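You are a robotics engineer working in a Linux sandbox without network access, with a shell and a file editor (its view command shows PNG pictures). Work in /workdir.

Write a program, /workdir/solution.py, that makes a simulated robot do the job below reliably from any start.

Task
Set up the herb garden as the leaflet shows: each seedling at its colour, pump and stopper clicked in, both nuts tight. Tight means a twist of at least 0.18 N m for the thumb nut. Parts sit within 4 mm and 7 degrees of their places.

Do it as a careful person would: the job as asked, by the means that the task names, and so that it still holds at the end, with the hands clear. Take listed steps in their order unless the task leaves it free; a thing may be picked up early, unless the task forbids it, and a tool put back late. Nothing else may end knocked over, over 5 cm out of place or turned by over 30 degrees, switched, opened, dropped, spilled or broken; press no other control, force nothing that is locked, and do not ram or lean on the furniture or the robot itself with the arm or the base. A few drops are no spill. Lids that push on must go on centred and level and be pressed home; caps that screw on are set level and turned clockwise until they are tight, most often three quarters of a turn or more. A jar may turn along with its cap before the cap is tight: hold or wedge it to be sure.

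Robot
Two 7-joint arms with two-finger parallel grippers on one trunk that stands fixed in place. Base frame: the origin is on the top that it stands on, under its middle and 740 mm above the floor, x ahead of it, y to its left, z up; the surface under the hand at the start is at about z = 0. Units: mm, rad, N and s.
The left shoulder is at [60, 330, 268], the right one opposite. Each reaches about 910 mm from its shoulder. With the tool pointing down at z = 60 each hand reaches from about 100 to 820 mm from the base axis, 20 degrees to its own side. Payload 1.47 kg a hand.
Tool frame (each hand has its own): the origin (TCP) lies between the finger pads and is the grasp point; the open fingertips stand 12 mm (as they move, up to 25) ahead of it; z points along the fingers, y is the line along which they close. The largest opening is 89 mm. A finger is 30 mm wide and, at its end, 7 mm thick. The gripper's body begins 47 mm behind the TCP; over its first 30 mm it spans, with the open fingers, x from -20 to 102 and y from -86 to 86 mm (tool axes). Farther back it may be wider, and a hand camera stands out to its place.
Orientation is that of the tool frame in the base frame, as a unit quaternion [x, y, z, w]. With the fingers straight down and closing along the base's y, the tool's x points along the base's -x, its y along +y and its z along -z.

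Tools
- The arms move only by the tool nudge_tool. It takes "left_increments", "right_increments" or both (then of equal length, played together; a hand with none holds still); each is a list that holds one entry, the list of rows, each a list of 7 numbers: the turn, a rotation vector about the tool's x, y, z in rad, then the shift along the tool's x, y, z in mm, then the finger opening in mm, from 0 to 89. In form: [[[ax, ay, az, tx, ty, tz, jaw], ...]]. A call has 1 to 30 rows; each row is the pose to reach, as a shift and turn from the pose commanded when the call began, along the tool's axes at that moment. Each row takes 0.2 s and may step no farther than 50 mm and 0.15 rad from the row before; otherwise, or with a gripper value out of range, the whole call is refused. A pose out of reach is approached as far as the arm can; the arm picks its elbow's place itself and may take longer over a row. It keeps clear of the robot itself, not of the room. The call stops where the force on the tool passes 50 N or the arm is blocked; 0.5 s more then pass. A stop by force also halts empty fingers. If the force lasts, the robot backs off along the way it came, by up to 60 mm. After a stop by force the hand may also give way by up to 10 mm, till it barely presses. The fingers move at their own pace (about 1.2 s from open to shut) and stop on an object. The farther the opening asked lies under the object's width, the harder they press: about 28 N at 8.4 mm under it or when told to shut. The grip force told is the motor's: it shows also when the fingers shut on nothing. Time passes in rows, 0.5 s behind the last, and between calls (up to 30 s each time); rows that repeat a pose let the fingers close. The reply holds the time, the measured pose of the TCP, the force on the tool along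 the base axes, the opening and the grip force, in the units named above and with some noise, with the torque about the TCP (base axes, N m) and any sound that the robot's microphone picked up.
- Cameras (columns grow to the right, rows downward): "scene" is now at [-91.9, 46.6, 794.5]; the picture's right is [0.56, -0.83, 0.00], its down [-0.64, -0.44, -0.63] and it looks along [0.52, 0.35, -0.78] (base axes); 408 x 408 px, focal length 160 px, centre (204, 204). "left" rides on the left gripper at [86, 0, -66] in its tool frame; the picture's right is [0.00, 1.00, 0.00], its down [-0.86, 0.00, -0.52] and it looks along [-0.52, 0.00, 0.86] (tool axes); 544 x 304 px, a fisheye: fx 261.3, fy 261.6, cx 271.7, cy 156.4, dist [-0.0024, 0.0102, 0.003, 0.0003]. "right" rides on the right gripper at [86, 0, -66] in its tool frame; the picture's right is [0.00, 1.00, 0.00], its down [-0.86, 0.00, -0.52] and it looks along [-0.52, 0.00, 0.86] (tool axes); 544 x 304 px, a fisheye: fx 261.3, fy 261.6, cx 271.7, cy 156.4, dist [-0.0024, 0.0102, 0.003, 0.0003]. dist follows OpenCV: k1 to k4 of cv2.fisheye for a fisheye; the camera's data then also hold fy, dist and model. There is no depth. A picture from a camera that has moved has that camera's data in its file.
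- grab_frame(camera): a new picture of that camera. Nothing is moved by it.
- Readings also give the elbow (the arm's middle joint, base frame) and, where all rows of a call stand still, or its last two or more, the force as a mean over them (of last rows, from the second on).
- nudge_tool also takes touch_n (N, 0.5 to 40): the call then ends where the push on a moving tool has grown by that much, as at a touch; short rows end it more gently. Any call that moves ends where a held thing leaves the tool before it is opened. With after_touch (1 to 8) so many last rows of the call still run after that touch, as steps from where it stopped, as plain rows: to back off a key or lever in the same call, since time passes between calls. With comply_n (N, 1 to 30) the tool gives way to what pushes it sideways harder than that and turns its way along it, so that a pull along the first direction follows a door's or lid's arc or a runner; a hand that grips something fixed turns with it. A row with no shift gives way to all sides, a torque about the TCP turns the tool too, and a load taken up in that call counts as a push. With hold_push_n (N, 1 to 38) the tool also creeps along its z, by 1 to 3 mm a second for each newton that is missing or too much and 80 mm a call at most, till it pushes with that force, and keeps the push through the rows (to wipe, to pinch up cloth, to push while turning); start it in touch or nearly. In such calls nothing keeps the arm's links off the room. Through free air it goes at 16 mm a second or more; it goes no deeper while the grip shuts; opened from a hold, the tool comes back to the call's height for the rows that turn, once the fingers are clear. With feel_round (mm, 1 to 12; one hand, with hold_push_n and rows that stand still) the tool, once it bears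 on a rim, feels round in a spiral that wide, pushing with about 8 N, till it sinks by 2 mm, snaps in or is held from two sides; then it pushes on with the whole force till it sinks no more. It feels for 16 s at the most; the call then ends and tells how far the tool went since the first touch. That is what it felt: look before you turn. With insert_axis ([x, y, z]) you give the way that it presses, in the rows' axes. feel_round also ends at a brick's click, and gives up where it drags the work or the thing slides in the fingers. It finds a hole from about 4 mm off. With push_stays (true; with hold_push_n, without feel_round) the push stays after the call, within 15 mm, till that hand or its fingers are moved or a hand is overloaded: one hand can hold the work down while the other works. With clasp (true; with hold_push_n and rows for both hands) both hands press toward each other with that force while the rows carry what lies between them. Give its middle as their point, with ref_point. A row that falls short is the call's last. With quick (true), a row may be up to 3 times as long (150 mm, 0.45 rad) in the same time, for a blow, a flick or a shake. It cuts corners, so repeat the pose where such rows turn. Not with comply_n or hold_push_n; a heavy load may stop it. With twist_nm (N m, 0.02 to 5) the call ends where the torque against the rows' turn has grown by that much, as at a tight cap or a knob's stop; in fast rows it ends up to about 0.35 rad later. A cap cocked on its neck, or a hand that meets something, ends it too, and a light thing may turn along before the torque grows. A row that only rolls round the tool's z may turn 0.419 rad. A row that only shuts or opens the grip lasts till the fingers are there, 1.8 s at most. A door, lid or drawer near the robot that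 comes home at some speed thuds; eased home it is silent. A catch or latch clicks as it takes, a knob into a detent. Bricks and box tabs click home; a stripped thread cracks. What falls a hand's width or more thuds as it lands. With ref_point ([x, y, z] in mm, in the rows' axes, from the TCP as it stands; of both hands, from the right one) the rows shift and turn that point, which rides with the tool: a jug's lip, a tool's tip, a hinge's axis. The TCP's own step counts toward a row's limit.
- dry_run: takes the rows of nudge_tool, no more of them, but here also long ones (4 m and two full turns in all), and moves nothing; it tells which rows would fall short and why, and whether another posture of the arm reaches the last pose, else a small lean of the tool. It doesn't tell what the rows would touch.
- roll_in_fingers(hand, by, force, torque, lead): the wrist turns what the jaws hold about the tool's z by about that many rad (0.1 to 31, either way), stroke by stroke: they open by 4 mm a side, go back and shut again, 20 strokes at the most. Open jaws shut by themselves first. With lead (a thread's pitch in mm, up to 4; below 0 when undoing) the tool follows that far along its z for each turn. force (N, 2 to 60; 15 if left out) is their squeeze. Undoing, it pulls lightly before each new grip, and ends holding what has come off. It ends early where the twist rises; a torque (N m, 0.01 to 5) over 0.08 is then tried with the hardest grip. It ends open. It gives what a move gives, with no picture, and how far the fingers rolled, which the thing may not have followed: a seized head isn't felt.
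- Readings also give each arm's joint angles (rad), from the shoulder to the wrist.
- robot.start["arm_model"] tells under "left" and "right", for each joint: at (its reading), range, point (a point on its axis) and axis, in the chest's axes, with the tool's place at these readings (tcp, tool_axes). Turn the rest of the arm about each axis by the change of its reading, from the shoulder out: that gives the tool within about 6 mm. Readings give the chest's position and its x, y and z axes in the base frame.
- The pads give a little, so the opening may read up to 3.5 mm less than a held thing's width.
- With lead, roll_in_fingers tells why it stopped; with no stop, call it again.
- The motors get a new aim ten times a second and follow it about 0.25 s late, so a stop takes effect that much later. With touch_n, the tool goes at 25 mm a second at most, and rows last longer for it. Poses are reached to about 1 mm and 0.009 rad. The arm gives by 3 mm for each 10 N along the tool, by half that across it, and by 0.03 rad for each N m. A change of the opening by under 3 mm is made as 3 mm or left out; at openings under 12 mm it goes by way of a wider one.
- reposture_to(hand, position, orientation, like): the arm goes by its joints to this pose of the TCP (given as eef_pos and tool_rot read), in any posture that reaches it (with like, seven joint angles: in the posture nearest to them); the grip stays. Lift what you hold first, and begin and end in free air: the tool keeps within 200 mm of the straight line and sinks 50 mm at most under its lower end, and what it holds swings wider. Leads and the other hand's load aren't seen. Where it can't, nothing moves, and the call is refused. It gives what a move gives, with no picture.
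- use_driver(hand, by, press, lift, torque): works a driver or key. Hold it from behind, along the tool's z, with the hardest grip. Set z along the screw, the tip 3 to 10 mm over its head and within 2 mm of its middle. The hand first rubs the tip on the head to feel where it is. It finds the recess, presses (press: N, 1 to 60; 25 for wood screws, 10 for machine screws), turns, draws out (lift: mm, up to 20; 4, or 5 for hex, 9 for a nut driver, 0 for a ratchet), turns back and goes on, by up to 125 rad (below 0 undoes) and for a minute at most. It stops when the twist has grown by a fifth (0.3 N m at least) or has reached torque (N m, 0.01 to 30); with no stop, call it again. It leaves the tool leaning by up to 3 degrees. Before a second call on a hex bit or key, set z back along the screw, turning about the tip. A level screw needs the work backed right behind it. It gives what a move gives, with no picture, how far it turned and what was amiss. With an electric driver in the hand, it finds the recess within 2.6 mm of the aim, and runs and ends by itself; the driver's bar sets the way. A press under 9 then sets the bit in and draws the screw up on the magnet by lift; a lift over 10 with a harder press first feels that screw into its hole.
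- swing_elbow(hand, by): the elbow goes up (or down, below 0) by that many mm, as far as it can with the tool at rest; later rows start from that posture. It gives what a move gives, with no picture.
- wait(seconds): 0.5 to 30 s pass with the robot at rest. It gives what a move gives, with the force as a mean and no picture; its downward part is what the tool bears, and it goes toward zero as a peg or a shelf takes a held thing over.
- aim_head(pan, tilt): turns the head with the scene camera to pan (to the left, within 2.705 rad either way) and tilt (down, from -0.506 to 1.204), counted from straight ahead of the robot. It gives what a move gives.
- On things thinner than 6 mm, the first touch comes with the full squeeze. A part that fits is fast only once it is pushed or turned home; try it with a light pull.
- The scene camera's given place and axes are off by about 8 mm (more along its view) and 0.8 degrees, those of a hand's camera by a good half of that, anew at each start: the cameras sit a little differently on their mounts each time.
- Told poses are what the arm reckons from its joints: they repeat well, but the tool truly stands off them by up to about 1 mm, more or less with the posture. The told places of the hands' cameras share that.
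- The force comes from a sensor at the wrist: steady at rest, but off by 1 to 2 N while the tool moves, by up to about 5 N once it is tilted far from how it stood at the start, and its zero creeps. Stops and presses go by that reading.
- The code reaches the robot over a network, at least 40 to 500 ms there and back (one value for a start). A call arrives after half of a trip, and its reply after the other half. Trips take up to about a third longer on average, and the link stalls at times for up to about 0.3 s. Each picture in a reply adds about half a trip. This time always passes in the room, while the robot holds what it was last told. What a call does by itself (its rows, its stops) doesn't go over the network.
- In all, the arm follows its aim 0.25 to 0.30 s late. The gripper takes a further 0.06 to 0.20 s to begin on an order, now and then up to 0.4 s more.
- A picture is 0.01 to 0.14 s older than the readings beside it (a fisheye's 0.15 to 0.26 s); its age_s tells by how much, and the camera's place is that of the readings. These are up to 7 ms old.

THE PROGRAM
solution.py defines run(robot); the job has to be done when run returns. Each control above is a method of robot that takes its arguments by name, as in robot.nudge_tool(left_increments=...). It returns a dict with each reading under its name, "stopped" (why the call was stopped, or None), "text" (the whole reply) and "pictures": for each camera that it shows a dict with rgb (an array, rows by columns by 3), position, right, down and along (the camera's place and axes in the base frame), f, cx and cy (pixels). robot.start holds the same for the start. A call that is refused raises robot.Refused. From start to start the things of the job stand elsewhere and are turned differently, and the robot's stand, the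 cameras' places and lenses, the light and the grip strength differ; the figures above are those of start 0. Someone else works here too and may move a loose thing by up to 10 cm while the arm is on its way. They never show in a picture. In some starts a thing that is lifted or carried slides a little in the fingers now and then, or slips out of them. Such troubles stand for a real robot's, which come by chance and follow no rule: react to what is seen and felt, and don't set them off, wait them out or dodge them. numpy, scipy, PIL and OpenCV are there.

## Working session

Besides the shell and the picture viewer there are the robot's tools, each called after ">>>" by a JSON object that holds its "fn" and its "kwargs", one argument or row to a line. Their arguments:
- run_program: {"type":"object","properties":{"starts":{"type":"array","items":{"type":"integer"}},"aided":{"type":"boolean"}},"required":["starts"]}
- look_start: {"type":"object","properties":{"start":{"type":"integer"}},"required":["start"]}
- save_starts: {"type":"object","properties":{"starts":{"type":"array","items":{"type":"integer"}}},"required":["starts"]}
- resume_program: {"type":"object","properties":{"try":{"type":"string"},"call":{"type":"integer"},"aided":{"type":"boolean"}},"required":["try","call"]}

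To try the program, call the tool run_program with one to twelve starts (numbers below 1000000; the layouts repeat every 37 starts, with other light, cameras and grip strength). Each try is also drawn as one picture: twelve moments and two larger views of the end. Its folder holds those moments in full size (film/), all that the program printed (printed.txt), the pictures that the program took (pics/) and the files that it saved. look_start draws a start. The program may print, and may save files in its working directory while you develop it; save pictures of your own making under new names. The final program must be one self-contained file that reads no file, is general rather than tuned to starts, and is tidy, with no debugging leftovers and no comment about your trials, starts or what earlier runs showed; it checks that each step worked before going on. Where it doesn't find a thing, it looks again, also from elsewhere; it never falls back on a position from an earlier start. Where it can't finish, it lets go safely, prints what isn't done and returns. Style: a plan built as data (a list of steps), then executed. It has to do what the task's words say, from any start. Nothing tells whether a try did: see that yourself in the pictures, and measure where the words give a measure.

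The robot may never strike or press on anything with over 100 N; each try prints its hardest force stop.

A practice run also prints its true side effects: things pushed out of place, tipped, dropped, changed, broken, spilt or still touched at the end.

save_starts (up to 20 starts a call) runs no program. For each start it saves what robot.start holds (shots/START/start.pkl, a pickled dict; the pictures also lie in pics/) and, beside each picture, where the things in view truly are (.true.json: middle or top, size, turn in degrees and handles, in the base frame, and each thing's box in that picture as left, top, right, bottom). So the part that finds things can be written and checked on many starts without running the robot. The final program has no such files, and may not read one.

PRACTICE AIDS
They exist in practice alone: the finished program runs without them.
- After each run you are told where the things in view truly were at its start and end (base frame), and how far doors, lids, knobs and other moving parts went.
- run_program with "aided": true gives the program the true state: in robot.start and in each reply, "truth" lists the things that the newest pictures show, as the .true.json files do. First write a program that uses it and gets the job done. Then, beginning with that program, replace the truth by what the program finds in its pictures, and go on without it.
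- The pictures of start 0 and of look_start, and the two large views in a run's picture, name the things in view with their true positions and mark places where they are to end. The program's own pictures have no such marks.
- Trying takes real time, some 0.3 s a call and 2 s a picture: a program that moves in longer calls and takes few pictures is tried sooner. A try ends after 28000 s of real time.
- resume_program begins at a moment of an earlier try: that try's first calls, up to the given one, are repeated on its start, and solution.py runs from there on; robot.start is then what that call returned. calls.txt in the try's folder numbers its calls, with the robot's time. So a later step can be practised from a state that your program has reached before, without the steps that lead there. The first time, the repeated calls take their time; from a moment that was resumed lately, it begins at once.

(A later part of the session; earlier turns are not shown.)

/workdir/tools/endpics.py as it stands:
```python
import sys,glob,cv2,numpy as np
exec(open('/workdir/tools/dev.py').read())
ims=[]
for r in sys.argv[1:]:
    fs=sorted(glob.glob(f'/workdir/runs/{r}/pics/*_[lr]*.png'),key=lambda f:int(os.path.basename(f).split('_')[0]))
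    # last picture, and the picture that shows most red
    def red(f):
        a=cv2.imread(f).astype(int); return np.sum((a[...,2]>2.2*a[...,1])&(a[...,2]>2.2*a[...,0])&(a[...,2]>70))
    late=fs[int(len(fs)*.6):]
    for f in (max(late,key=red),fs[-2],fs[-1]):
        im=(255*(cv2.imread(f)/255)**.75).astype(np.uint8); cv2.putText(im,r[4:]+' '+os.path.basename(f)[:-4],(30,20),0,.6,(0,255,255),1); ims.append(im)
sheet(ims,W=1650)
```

View /workdir/pics/m.png

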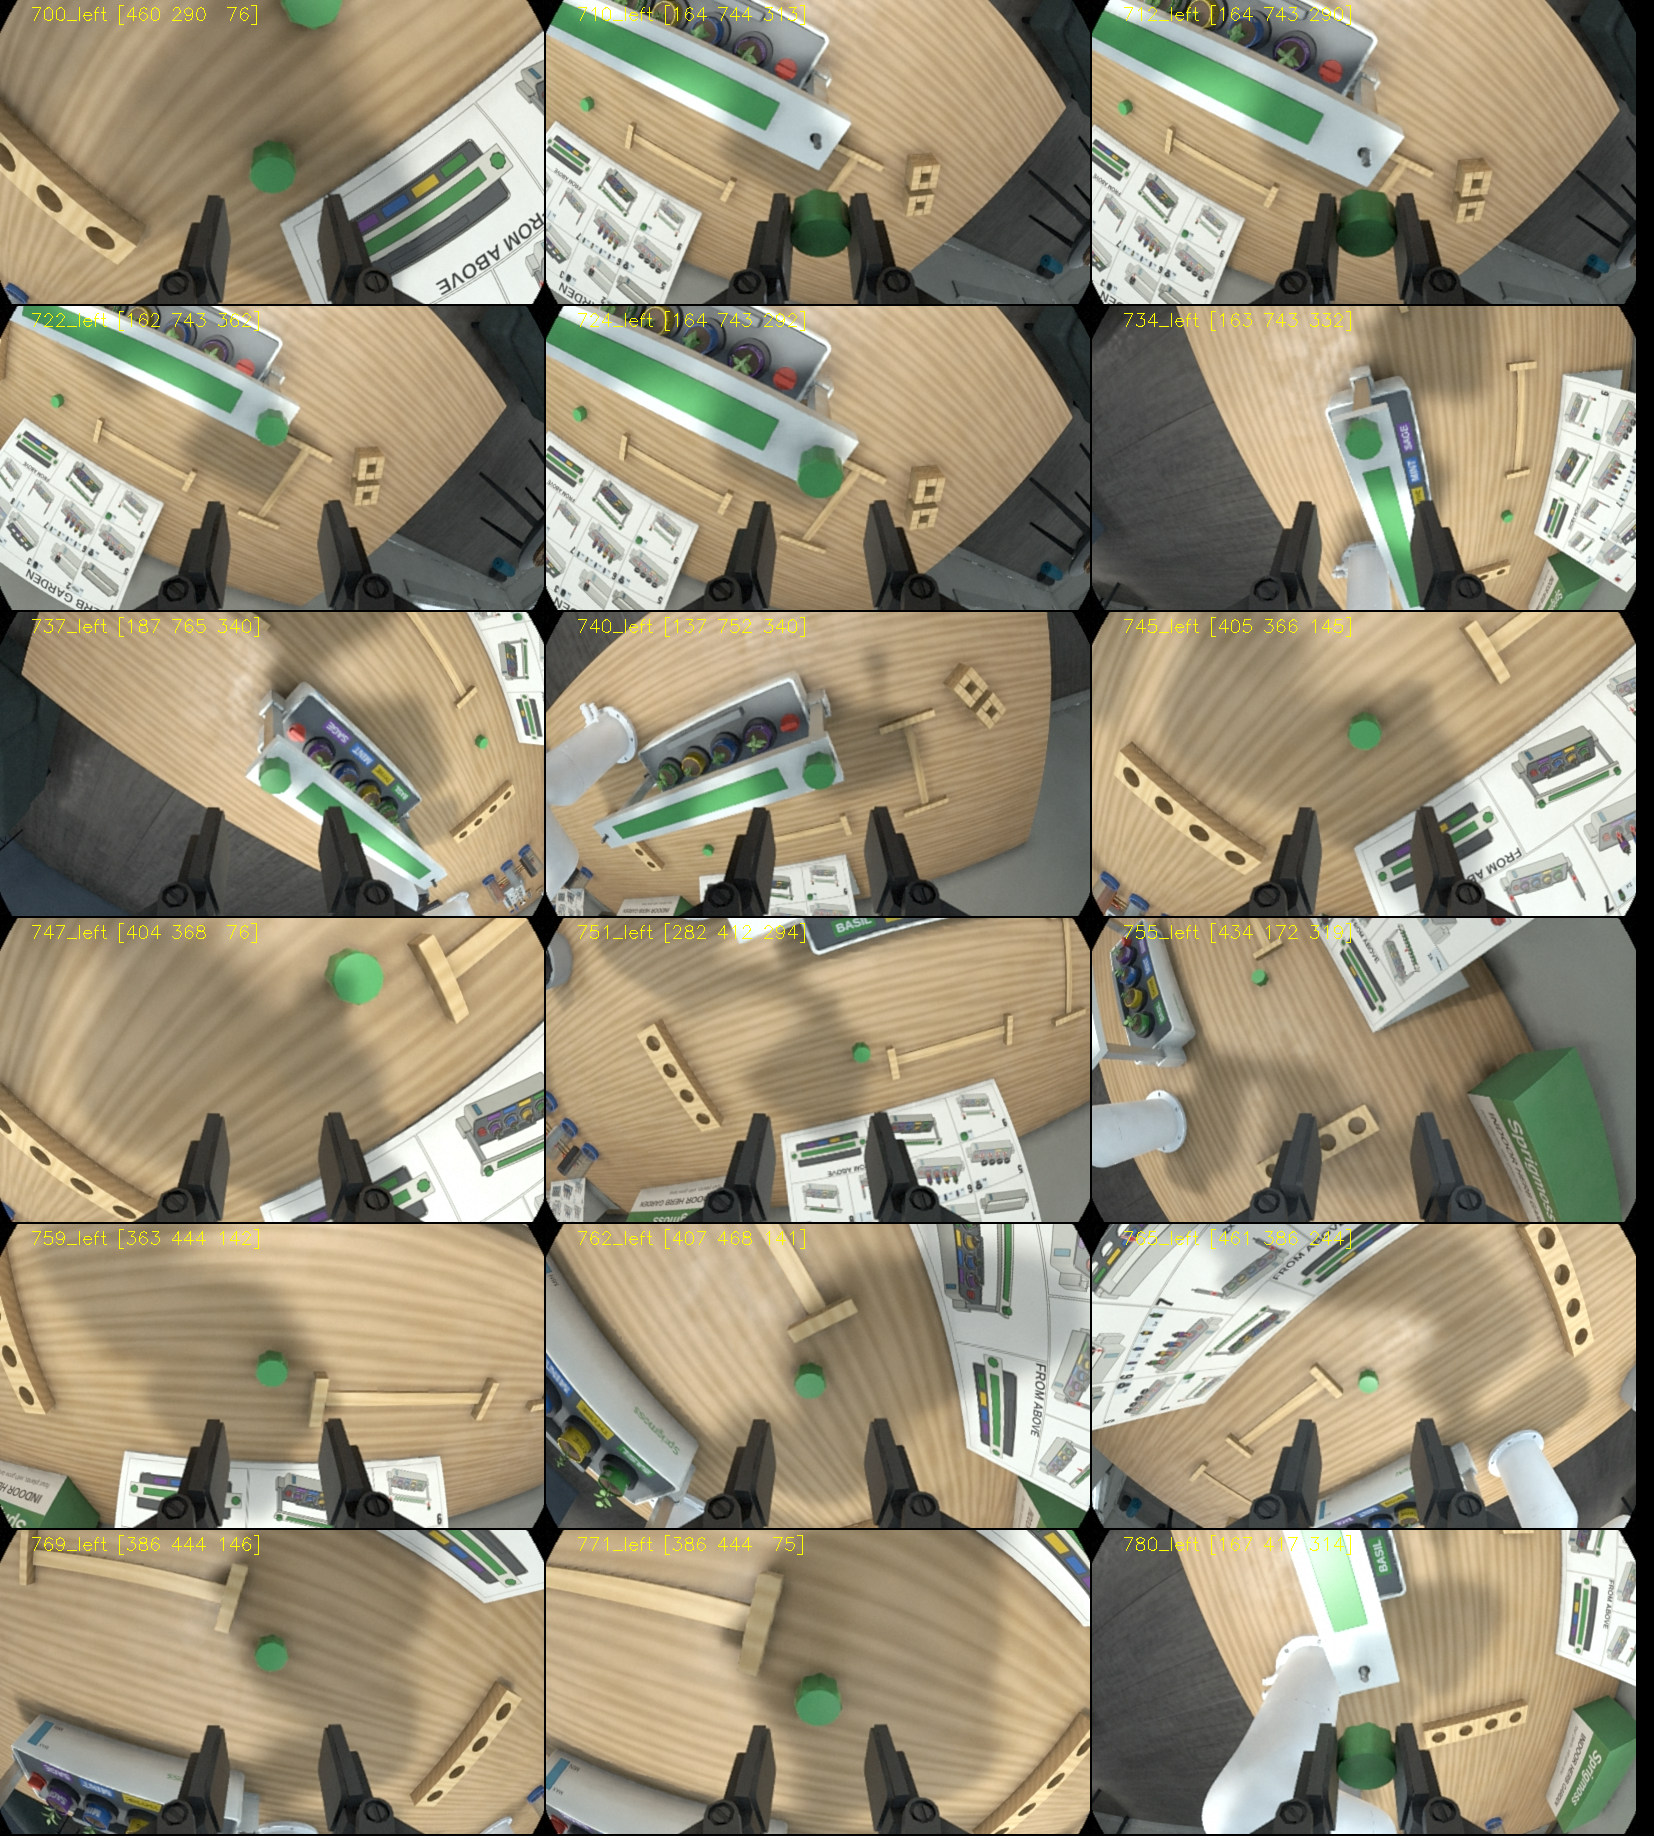

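>>> {"fn": "run_program", "kwargs": {
  "starts": [1038,1039,1040,1041,1042,1043]
}}

```text
start 1038: the program ran to its end; ended at 1570 s after 690 calls; force stops 0; side effects: none; picture: runs/043_start1038/film.png
truly, at the start (base frame, mm): herb garden tank middle [297.0, 259.0, 35.0], turned -97.0 degrees; planting deck middle [386.0, 560.0, 26.0], turned -7.0 degrees; net basket middle [235.0, -62.0, 26.0], turned -10.0 degrees; basil seedling middle [360.0, -155.0, 47.0], turned -91.0 degrees; net basket middle [134.0, -43.0, 26.0], turned 179.0 degrees; thyme seedling middle [252.0, -153.0, 47.0], turned -91.0 degrees; net basket middle [333.0, -259.0, 26.0], turned -3.0 degrees; mint seedling middle [498.0, -197.0, 43.0], turned -147.0 degrees; net basket middle [544.0, -100.0, 26.0], turned -3.0 degrees; sage seedling middle [306.0, -154.0, 47.0], turned -91.0 degrees; lamp post middle [150.0, 682.0, 115.0], turned -61.0 degrees; lamp post middle [206.0, 713.0, 115.0], turned -61.0 degrees; grow lamp middle [452.0, 279.0, 22.0], turned 99.0 degrees; water pump middle [254.0, 22.0, 23.0], turned -58.0 degrees; thumb nut middle [401.0, 35.0, 10.0], turned -113.0 degrees; thumb nut middle [557.0, -20.0, 10.0], turned 93.0 degrees
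truly, at the end (base frame, mm): herb garden tank middle [294.0, 263.0, 35.0], turned -96.0 degrees; planting deck middle [295.0, 264.0, 72.0], turned -96.0 degrees; net basket middle [308.0, 362.0, 52.0], turned -152.0 degrees; basil seedling middle [308.0, 362.0, 72.0], turned 158.0 degrees; net basket middle [296.0, 246.0, 52.0], turned -128.0 degrees; thyme seedling middle [302.0, 305.0, 72.0], turned 82.0 degrees; net basket middle [302.0, 304.0, 52.0], turned -39.0 degrees; mint seedling middle [295.0, 246.0, 72.0], turned -124.0 degrees; net basket middle [289.0, 189.0, 52.0], turned -85.0 degrees; sage seedling middle [290.0, 189.0, 72.0], turned -53.0 degrees; lamp post middle [312.0, 426.0, 115.0], turned -8.0 degrees; lamp post middle [277.0, 100.0, 115.0], turned -98.0 degrees; grow lamp middle [295.0, 262.0, 204.0], turned 84.0 degrees; thumb nut middle [277.0, 100.0, 219.0], turned -112.0 degrees; thumb nut middle [312.0, 426.0, 219.0], turned 14.0 degrees; filler stopper middle [282.0, 143.0, 70.0], turned 83.0 degrees

start 1039: the program ran to its end; ended at 2312 s after 934 calls; force stops 0; side effects: none; picture: runs/043_start1039/film.png
truly, at the start (base frame, mm): herb garden tank middle [241.0, 78.0, 35.0], turned 120.0 degrees; planting deck middle [346.0, 347.0, 26.0], turned 1.0 degrees; net basket middle [58.0, -195.0, 26.0], turned -93.0 degrees; basil seedling middle [352.0, -355.0, 47.0], turned -90.0 degrees; net basket middle [394.0, -472.0, 26.0], turned -167.0 degrees; thyme seedling middle [244.0, -355.0, 47.0], turned -90.0 degrees; net basket middle [168.0, -217.0, 26.0], turned 27.0 degrees; mint seedling middle [515.0, -468.0, 43.0], turned 132.0 degrees; net basket middle [580.0, -257.0, 26.0], turned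 104.0 degrees; sage seedling middle [292.0, -257.0, 43.0], turned 125.0 degrees; lamp post middle [352.0, 450.0, 115.0], turned -85.0 degrees; lamp post middle [416.0, 456.0, 115.0], turned -85.0 degrees; grow lamp middle [434.0, 89.0, 22.0], turned -90.0 degrees; water pump middle [308.0, -150.0, 17.0], turned -31.0 degrees; thumb nut middle [480.0, -142.0, 10.0], turned -75.0 degrees; thumb nut middle [397.0, -159.0, 10.0], turned -21.0 degrees
truly, at the end (base frame, mm): herb garden tank middle [240.0, 85.0, 35.0], turned 119.0 degrees; planting deck middle [239.0, 85.0, 72.0], turned 119.0 degrees; net basket middle [201.0, 151.0, 52.0], turned -91.0 degrees; basil seedling middle [284.0, -3.0, 72.0], turned -31.0 degrees; net basket middle [256.0, 49.0, 52.0], turned -107.0 degrees; thyme seedling middle [256.0, 48.0, 72.0], turned 179.0 degrees; net basket middle [229.0, 101.0, 52.0], turned 56.0 degrees; mint seedling middle [229.0, 101.0, 72.0], turned -18.0 degrees; net basket middle [284.0, -2.0, 52.0], turned 45.0 degrees; sage seedling middle [201.0, 151.0, 72.0], turned -176.0 degrees; lamp post middle [319.0, -59.0, 115.0], turned -152.0 degrees; lamp post middle [161.0, 228.0, 115.0], turned -152.0 degrees; grow lamp middle [240.0, 85.0, 204.0], turned 118.0 degrees; thumb nut middle [161.0, 228.0, 219.0], turned -113.0 degrees; thumb nut middle [319.0, -59.0, 219.0], turned 70.0 degrees
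Trying again: stopped in row 10 (left hand): the held thing left the tool; the commanded pose is now the measured one

start 1040: the program ran to its end; ended at 1602 s after 669 calls; force stops 0; side effects: none; picture: runs/043_start1040/film.png
truly, at the start (base frame, mm): herb garden tank middle [202.0, 544.0, 35.0], turned 13.0 degrees; planting deck middle [463.0, 775.0, 26.0], turned 0.0 degrees; net basket middle [612.0, 151.0, 26.0], turned 2.0 degrees; basil seedling middle [524.0, 101.0, 43.0], turned -52.0 degrees; net basket middle [330.0, 174.0, 26.0], turned 142.0 degrees; thyme seedling middle [142.0, 82.0, 43.0], turned -152.0 degrees; net basket middle [356.0, 319.0, 26.0], turned 135.0 degrees; mint seedling middle [412.0, 45.0, 47.0], turned -90.0 degrees; net basket middle [536.0, 173.0, 26.0], turned 47.0 degrees; sage seedling middle [304.0, 46.0, 47.0], turned -90.0 degrees; lamp post middle [264.0, 892.0, 115.0], turned -95.0 degrees; lamp post middle [328.0, 886.0, 115.0], turned -95.0 degrees; grow lamp middle [444.0, 445.0, 22.0], turned -95.0 degrees; water pump middle [243.0, 137.0, 17.0], turned -4.0 degrees; thumb nut middle [396.0, 194.0, 10.0], turned -9.0 degrees; thumb nut middle [461.0, 169.0, 10.0], turned 173.0 degrees
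truly, at the end (base frame, mm): herb garden tank middle [204.0, 539.0, 35.0], turned 13.0 degrees; planting deck middle [204.0, 540.0, 72.0], turned 12.0 degrees; net basket middle [221.0, 546.0, 52.0], turned 148.0 degrees; basil seedling middle [108.0, 521.0, 72.0], turned 50.0 degrees; net basket middle [277.0, 558.0, 52.0], turned 149.0 degrees; thyme seedling middle [164.0, 534.0, 72.0], turned -5.0 degrees; net basket middle [108.0, 521.0, 52.0], turned -153.0 degrees; mint seedling middle [221.0, 547.0, 72.0], turned 26.0 degrees; net basket middle [164.0, 534.0, 52.0], turned 178.0 degrees; sage seedling middle [277.0, 559.0, 72.0], turned -107.0 degrees; lamp post middle [364.0, 575.0, 115.0], turned 101.0 degrees; lamp post middle [43.0, 503.0, 115.0], turned 11.0 degrees; grow lamp middle [204.0, 539.0, 204.0], turned -167.0 degrees; thumb nut middle [43.0, 503.0, 219.0], turned 26.0 degrees; thumb nut middle [364.0, 574.0, 219.0], turned 128.0 degrees; filler stopper middle [323.0, 566.0, 70.0], turned 13.0 degrees
Trying again: the basket is not where it was

start 1041: the program ran to its end; ended at 1780 s after 744 calls; force stops 0; side effects: none; picture: runs/043_start1041/film.png
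truly, at the start (base frame, mm): herb garden tank middle [251.0, 175.0, 35.0], turned 64.0 degrees; planting deck middle [349.0, 491.0, 26.0], turned 0.0 degrees; net basket middle [217.0, -372.0, 26.0], turned -86.0 degrees; basil seedling middle [407.0, -222.0, 47.0], turned -89.0 degrees; net basket middle [159.0, -73.0, 26.0], turned -159.0 degrees; thyme seedling middle [264.0, -186.0, 43.0], turned -116.0 degrees; net basket middle [630.0, -130.0, 26.0], turned 78.0 degrees; mint seedling middle [416.0, -305.0, 43.0], turned 157.0 degrees; net basket middle [532.0, -95.0, 26.0], turned 110.0 degrees; sage seedling middle [353.0, -223.0, 47.0], turned -89.0 degrees; lamp post middle [211.0, 600.0, 115.0], turned -85.0 degrees; lamp post middle [274.0, 606.0, 115.0], turned -85.0 degrees; grow lamp middle [466.0, 155.0, 22.0], turned -87.0 degrees; water pump middle [49.0, -95.0, 17.0], turned 55.0 degrees; thumb nut middle [315.0, -75.0, 10.0], turned -16.0 degrees; thumb nut middle [423.0, -61.0, 10.0], turned -124.0 degrees
truly, at the end (base frame, mm): herb garden tank middle [255.0, 175.0, 35.0], turned 64.0 degrees; planting deck middle [254.0, 177.0, 72.0], turned 64.0 degrees; net basket middle [285.0, 247.0, 52.0], turned -52.0 degrees; basil seedling middle [209.0, 89.0, 72.0], turned -100.0 degrees; net basket middle [234.0, 142.0, 52.0], turned -95.0 degrees; thyme seedling middle [233.0, 143.0, 72.0], turned -82.0 degrees; net basket middle [259.0, 194.0, 52.0], turned -112.0 degrees; mint seedling middle [259.0, 194.0, 72.0], turned -139.0 degrees; net basket middle [209.0, 89.0, 52.0], turned 7.0 degrees; sage seedling middle [285.0, 247.0, 72.0], turned -40.0 degrees; lamp post middle [326.0, 323.0, 115.0], turned 154.0 degrees; lamp post middle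 [182.0, 28.0, 115.0], turned -117.0 degrees; grow lamp middle [254.0, 175.0, 204.0], turned -116.0 degrees; thumb nut middle [182.0, 28.0, 219.0], turned -118.0 degrees; thumb nut middle [326.0, 323.0, 219.0], turned 77.0 degrees; filler stopper middle [307.0, 287.0, 70.0], turned 64.0 degrees

start 1042: the program ran to its end; ended at 1649 s after 650 calls; force stops 0; side effects: none; picture: runs/043_start1042/film.png
truly, at the start (base frame, mm): herb garden tank middle [272.0, -234.0, 35.0], turned -53.0 degrees; planting deck middle [216.0, 80.0, 26.0], turned 46.0 degrees; net basket middle [470.0, -474.0, 26.0], turned 144.0 degrees; basil seedling middle [776.0, -487.0, 43.0], turned -115.0 degrees; net basket middle [487.0, -577.0, 26.0], turned -95.0 degrees; thyme seedling middle [636.0, -502.0, 47.0], turned -45.0 degrees; net basket middle [670.0, -574.0, 26.0], turned -162.0 degrees; mint seedling middle [847.0, -376.0, 43.0], turned -109.0 degrees; net basket middle [576.0, -352.0, 26.0], turned -71.0 degrees; sage seedling middle [674.0, -464.0, 47.0], turned -45.0 degrees; lamp post middle [138.0, 146.0, 115.0], turned -49.0 degrees; lamp post middle [186.0, 188.0, 115.0], turned -49.0 degrees; grow lamp middle [486.0, -71.0, 22.0], turned -47.0 degrees; water pump middle [519.0, -387.0, 17.0], turned 130.0 degrees; thumb nut middle [636.0, -288.0, 10.0], turned -104.0 degrees; thumb nut middle [673.0, -230.0, 10.0], turned 63.0 degrees
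truly, at the end (base frame, mm): herb garden tank middle [269.0, -243.0, 35.0], turned -51.0 degrees; planting deck middle [271.0, -243.0, 72.0], turned -51.0 degrees; basil seedling middle [210.0, -165.0, 72.0], turned 103.0 degrees; net basket middle [211.0, -165.0, 52.0], turned -11.0 degrees; net basket middle [320.0, -300.0, 52.0], turned -154.0 degrees; sage seedling middle [321.0, -301.0, 72.0], turned -19.0 degrees; lamp post middle [166.0, -115.0, 115.0], turned 37.0 degrees; lamp post middle [372.0, -370.0, 115.0], turned 37.0 degrees; grow lamp middle [269.0, -244.0, 204.0], turned -51.0 degrees; thumb nut middle [166.0, -115.0, 219.0], turned -145.0 degrees; thumb nut middle [372.0, -370.0, 219.0], turned -63.0 degrees; filler stopper middle [347.0, -338.0, 70.0], turned 129.0 degrees

start 1043: the program ran to its end; ended at 1834 s after 825 calls; force stops 0; side effects: none; picture: runs/043_start1043/film.png
truly, at the start (base frame, mm): herb garden tank middle [291.0, 267.0, 35.0], turned -91.0 degrees; planting deck middle [148.0, 541.0, 23.0], turned -173.0 degrees; net basket middle [79.0, 136.0, 26.0], turned -58.0 degrees; basil seedling middle [380.0, -263.0, 43.0], turned -55.0 degrees; net basket middle [596.0, -100.0, 26.0], turned -156.0 degrees; thyme seedling middle [113.0, -68.0, 43.0], turned 150.0 degrees; net basket middle [312.0, -78.0, 26.0], turned -162.0 degrees; mint seedling middle [406.0, -155.0, 47.0], turned -90.0 degrees; net basket middle [518.0, -15.0, 26.0], turned 76.0 degrees; sage seedling middle [298.0, -155.0, 47.0], turned -90.0 degrees; lamp post middle [290.0, 673.0, 115.0], turned -78.0 degrees; lamp post middle [352.0, 687.0, 115.0], turned -78.0 degrees; grow lamp middle [440.0, 267.0, 22.0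], turned -97.0 degrees; water pump middle [223.0, 10.0, 17.0], turned 140.0 degrees; thumb nut middle [375.0, -19.0, 10.0], turned -87.0 degrees; thumb nut middle [426.0, -29.0, 10.0], turned 9.0 degrees
truly, at the end (base frame, mm): herb garden tank middle [289.0, 267.0, 35.0], turned -90.0 degrees; planting deck middle [289.0, 268.0, 72.0], turned -90.0 degrees; net basket middle [291.0, 191.0, 52.0], turned -42.0 degrees; basil seedling middle [291.0, 366.0, 72.0], turned -144.0 degrees; net basket middle [291.0, 250.0, 52.0], turned -36.0 degrees; thyme seedling middle [292.0, 309.0, 72.0], turned -74.0 degrees; net basket middle [291.0, 366.0, 52.0], turned 76.0 degrees; mint seedling middle [292.0, 251.0, 72.0], turned -15.0 degrees; net basket middle [292.0, 308.0, 52.0], turned 38.0 degrees; sage seedling middle [291.0, 191.0, 72.0], turned -59.0 degrees; lamp post middle [290.0, 431.0, 115.0], turned -2.0 degrees; lamp post middle [289.0, 103.0, 115.0], turned -92.0 degrees; grow lamp middle [288.0, 266.0, 204.0], turned -90.0 degrees; thumb nut middle [289.0, 103.0, 219.0], turned -170.0 degrees; thumb nut middle [290.0, 431.0, 219.0], turned 6.0 degrees; filler stopper middle [289.0, 146.0, 70.0], turned -90.0 degrees
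Trying again: the basket is not where it was
```

```bash
cd /workdir; cmp solution.py tools/solution_042.py && echo same042; python3 tools/endpics.py 043_start1038 043_start1039 043_start1040 043_start1041 043_start1042 043_start1043; for d in runs/043_*; do echo "$(basename $d): rolls $(grep -c roll_in $d/calls.txt)"; cat $d/printed.txt | cut -c1-160; done
```

```text
same042
043_start1038: rolls 6
043_start1039: rolls 6
Trying again: stopped in row 10 (left hand): the held thing left the tool; the commanded pose is now the measured one
043_start1040: rolls 6
Trying again: the basket is not where it was
043_start1041: rolls 6
043_start1042: rolls 6
043_start1043: rolls 6
Trying again: the basket is not where it was
```

View /workdir/pics/m.png

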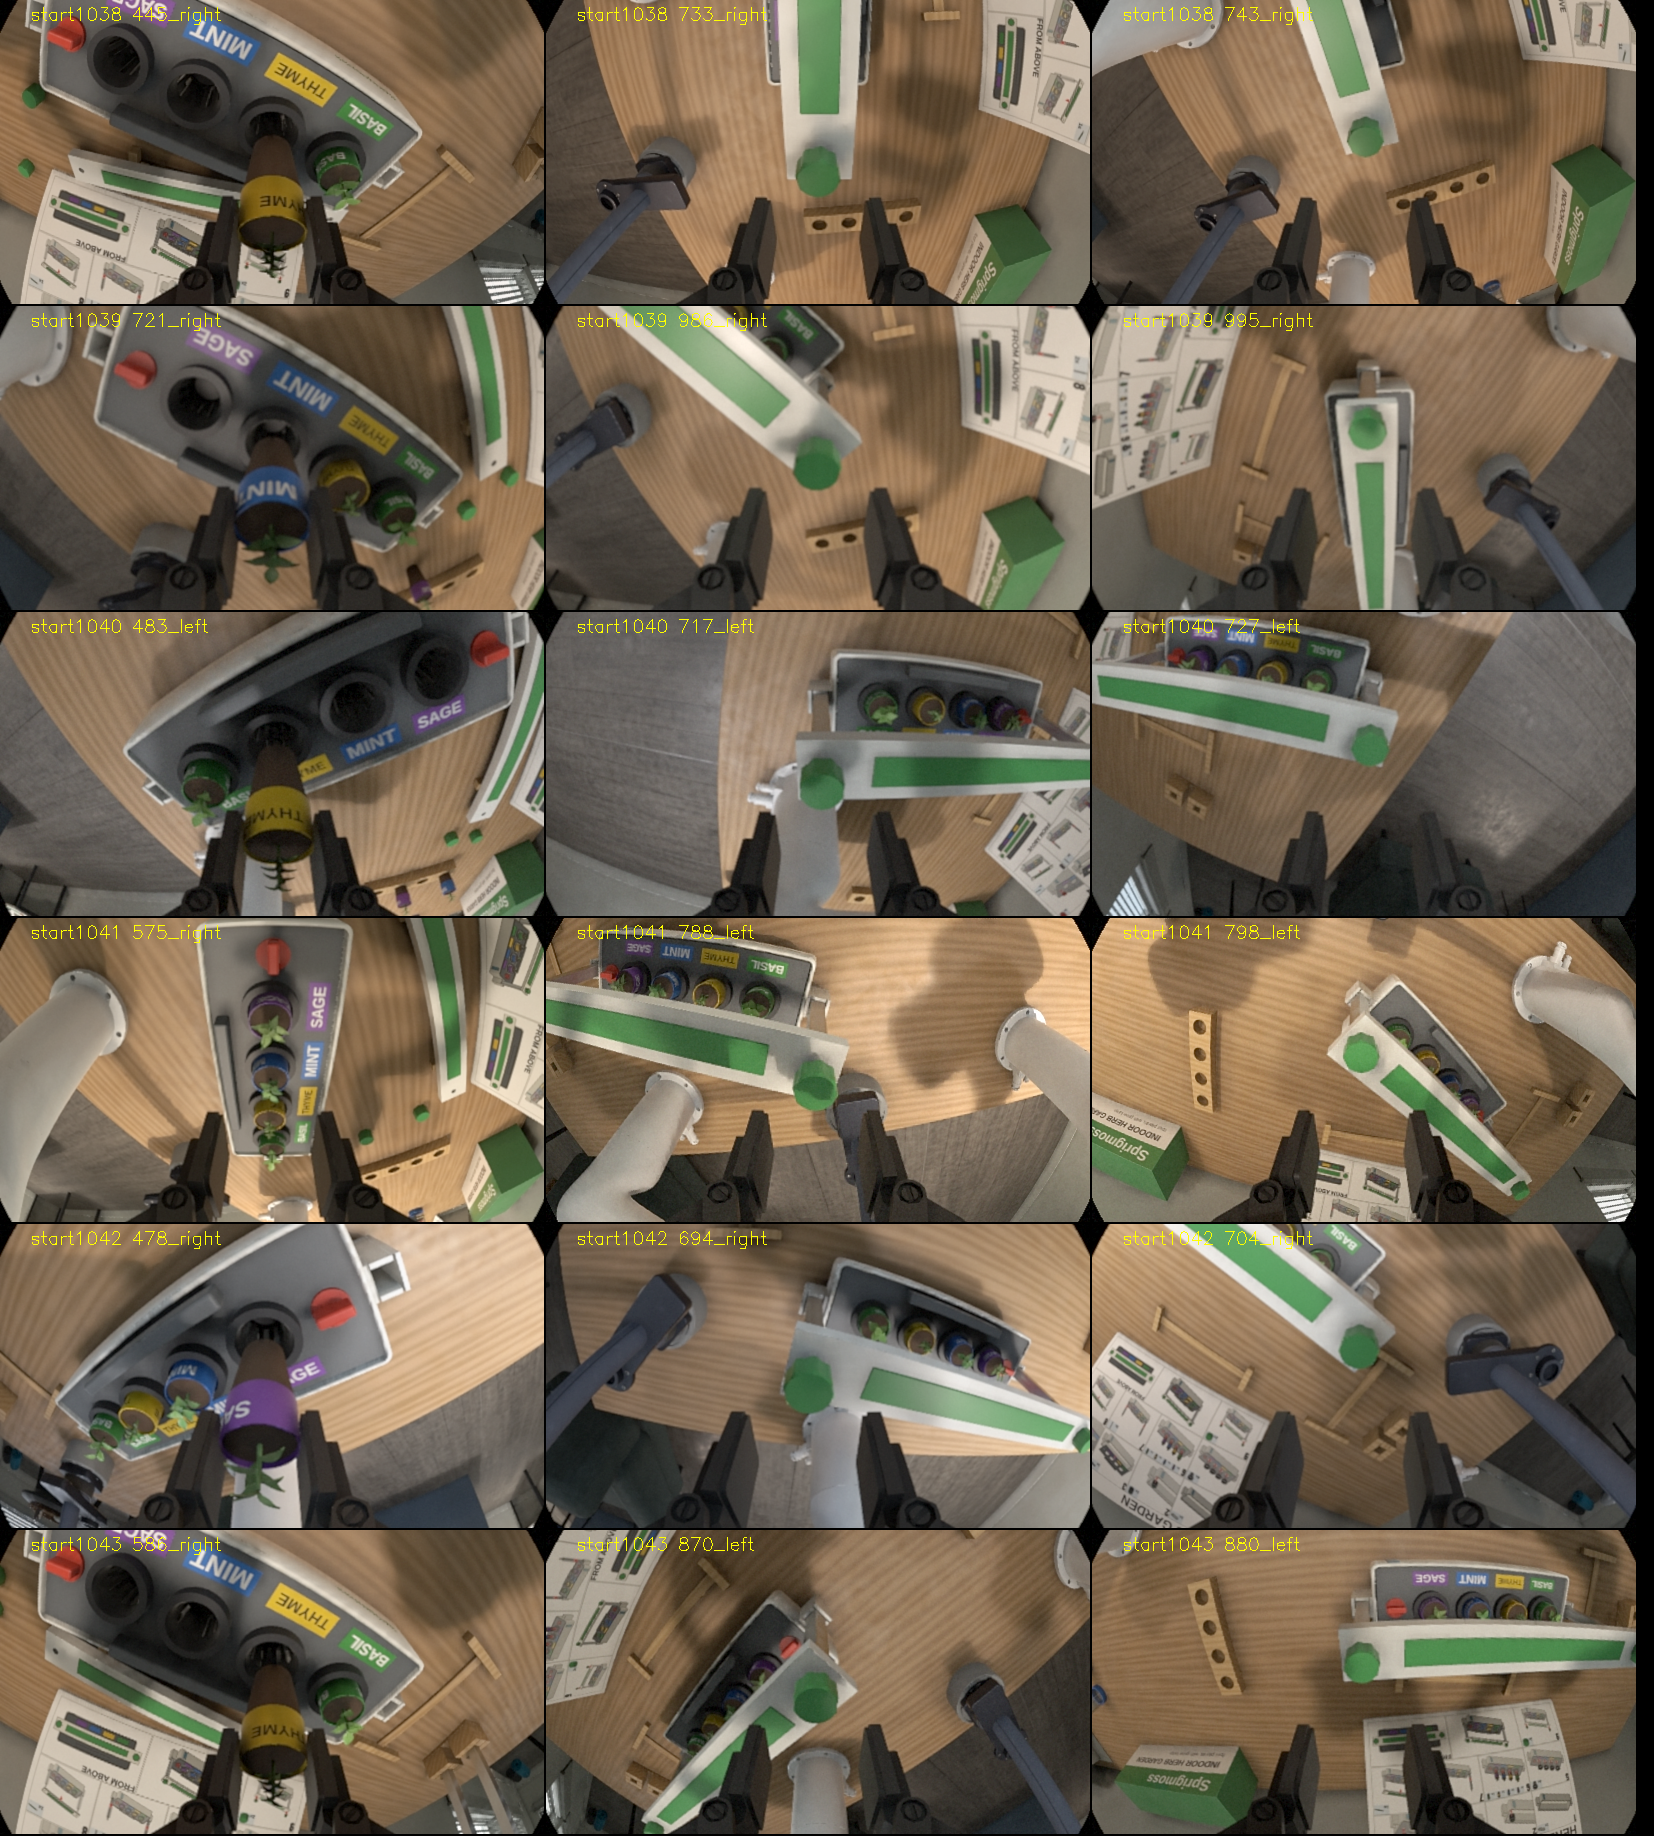

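```bash
cd /workdir; cmp solution.py runs/043_start1043/solution.py && echo "same file as tried"; python3 -m py_compile solution.py && echo compiles; sed -n 1,32p solution.py; echo ...; grep -nE "open\(|pickle|json|np\.load|imread|imwrite|truth|aided|note\(|sleep|TODO|debug|trial|start [0-9]" solution.py; echo "-- prints"; grep -n "print(" solution.py; echo "-- comments"; grep -n "#" solution.py; tail -18 solution.py
```

```text
same file as tried
compiles
"""Assembles the indoor herb garden in the order of its leaflet.

The hand cameras find every part by matching a model of it to their pictures.
Each part is picked up, checked in the fingers, set in its place and checked again.
Lengths are in mm, angles in rad and forces in N; a pose is a 4 x 4 matrix.
"""
import contextlib
import copy
import functools
import itertools
from dataclasses import dataclass, replace
from typing import Callable

import cv2
import numpy as np
from scipy import ndimage
from scipy.spatial.transform import Rotation

DEG = np.pi / 180
UP = np.array([0.0, 0.0, 1.0])


# ---------------------------------------------------------------- geometry

def pose_of(point=(0, 0, 0), rotation=None):
    pose = np.eye(4)
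    pose[:3, 3] = point
    if rotation is not None:
        pose[:3, :3] = rotation
    return pose


...
-- prints
2316:            print(f"Trying again: {trouble}")
2330:        print(f"Stopped, as {reason}. Not done: {', '.join(step.part for step in to_do)}.")
-- comments
23:# ---------------------------------------------------------------- geometry
190:# ---------------------------------------------------------------- the kit
410:# ---------------------------------------------------------------- the gripper
470:# ---------------------------------------------------------------- pictures
752:# ---------------------------------------------------------------- finding things
997:# ---------------------------------------------------------------- arms and free room
1117:# ---------------------------------------------------------------- the robot
1407:# ---------------------------------------------------------------- the two hands at the table
1664:# ---------------------------------------------------------------- choosing grasps
1858:# ---------------------------------------------------------------- handling parts
2068:# ---------------------------------------------------------------- the steps of the leaflet
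            trouble = error
            print(f"Trying again: {trouble}")
    raise GiveUp(str(trouble))


def run(robot):
    bench = Bench(robot)
    worker, to_do = Worker(bench), list(PLAN)
    try:
        persist(bench.explore)
        while to_do:
            fitting = Fitting(worker, to_do[0])
            persist(fitting.attempt, fitting.recover)
            to_do.pop(0)
    except GiveUp as reason:
        print(f"Stopped, as {reason}. Not done: {', '.join(step.part for step in to_do)}.")
    finally:
        worker.stand_down()
```

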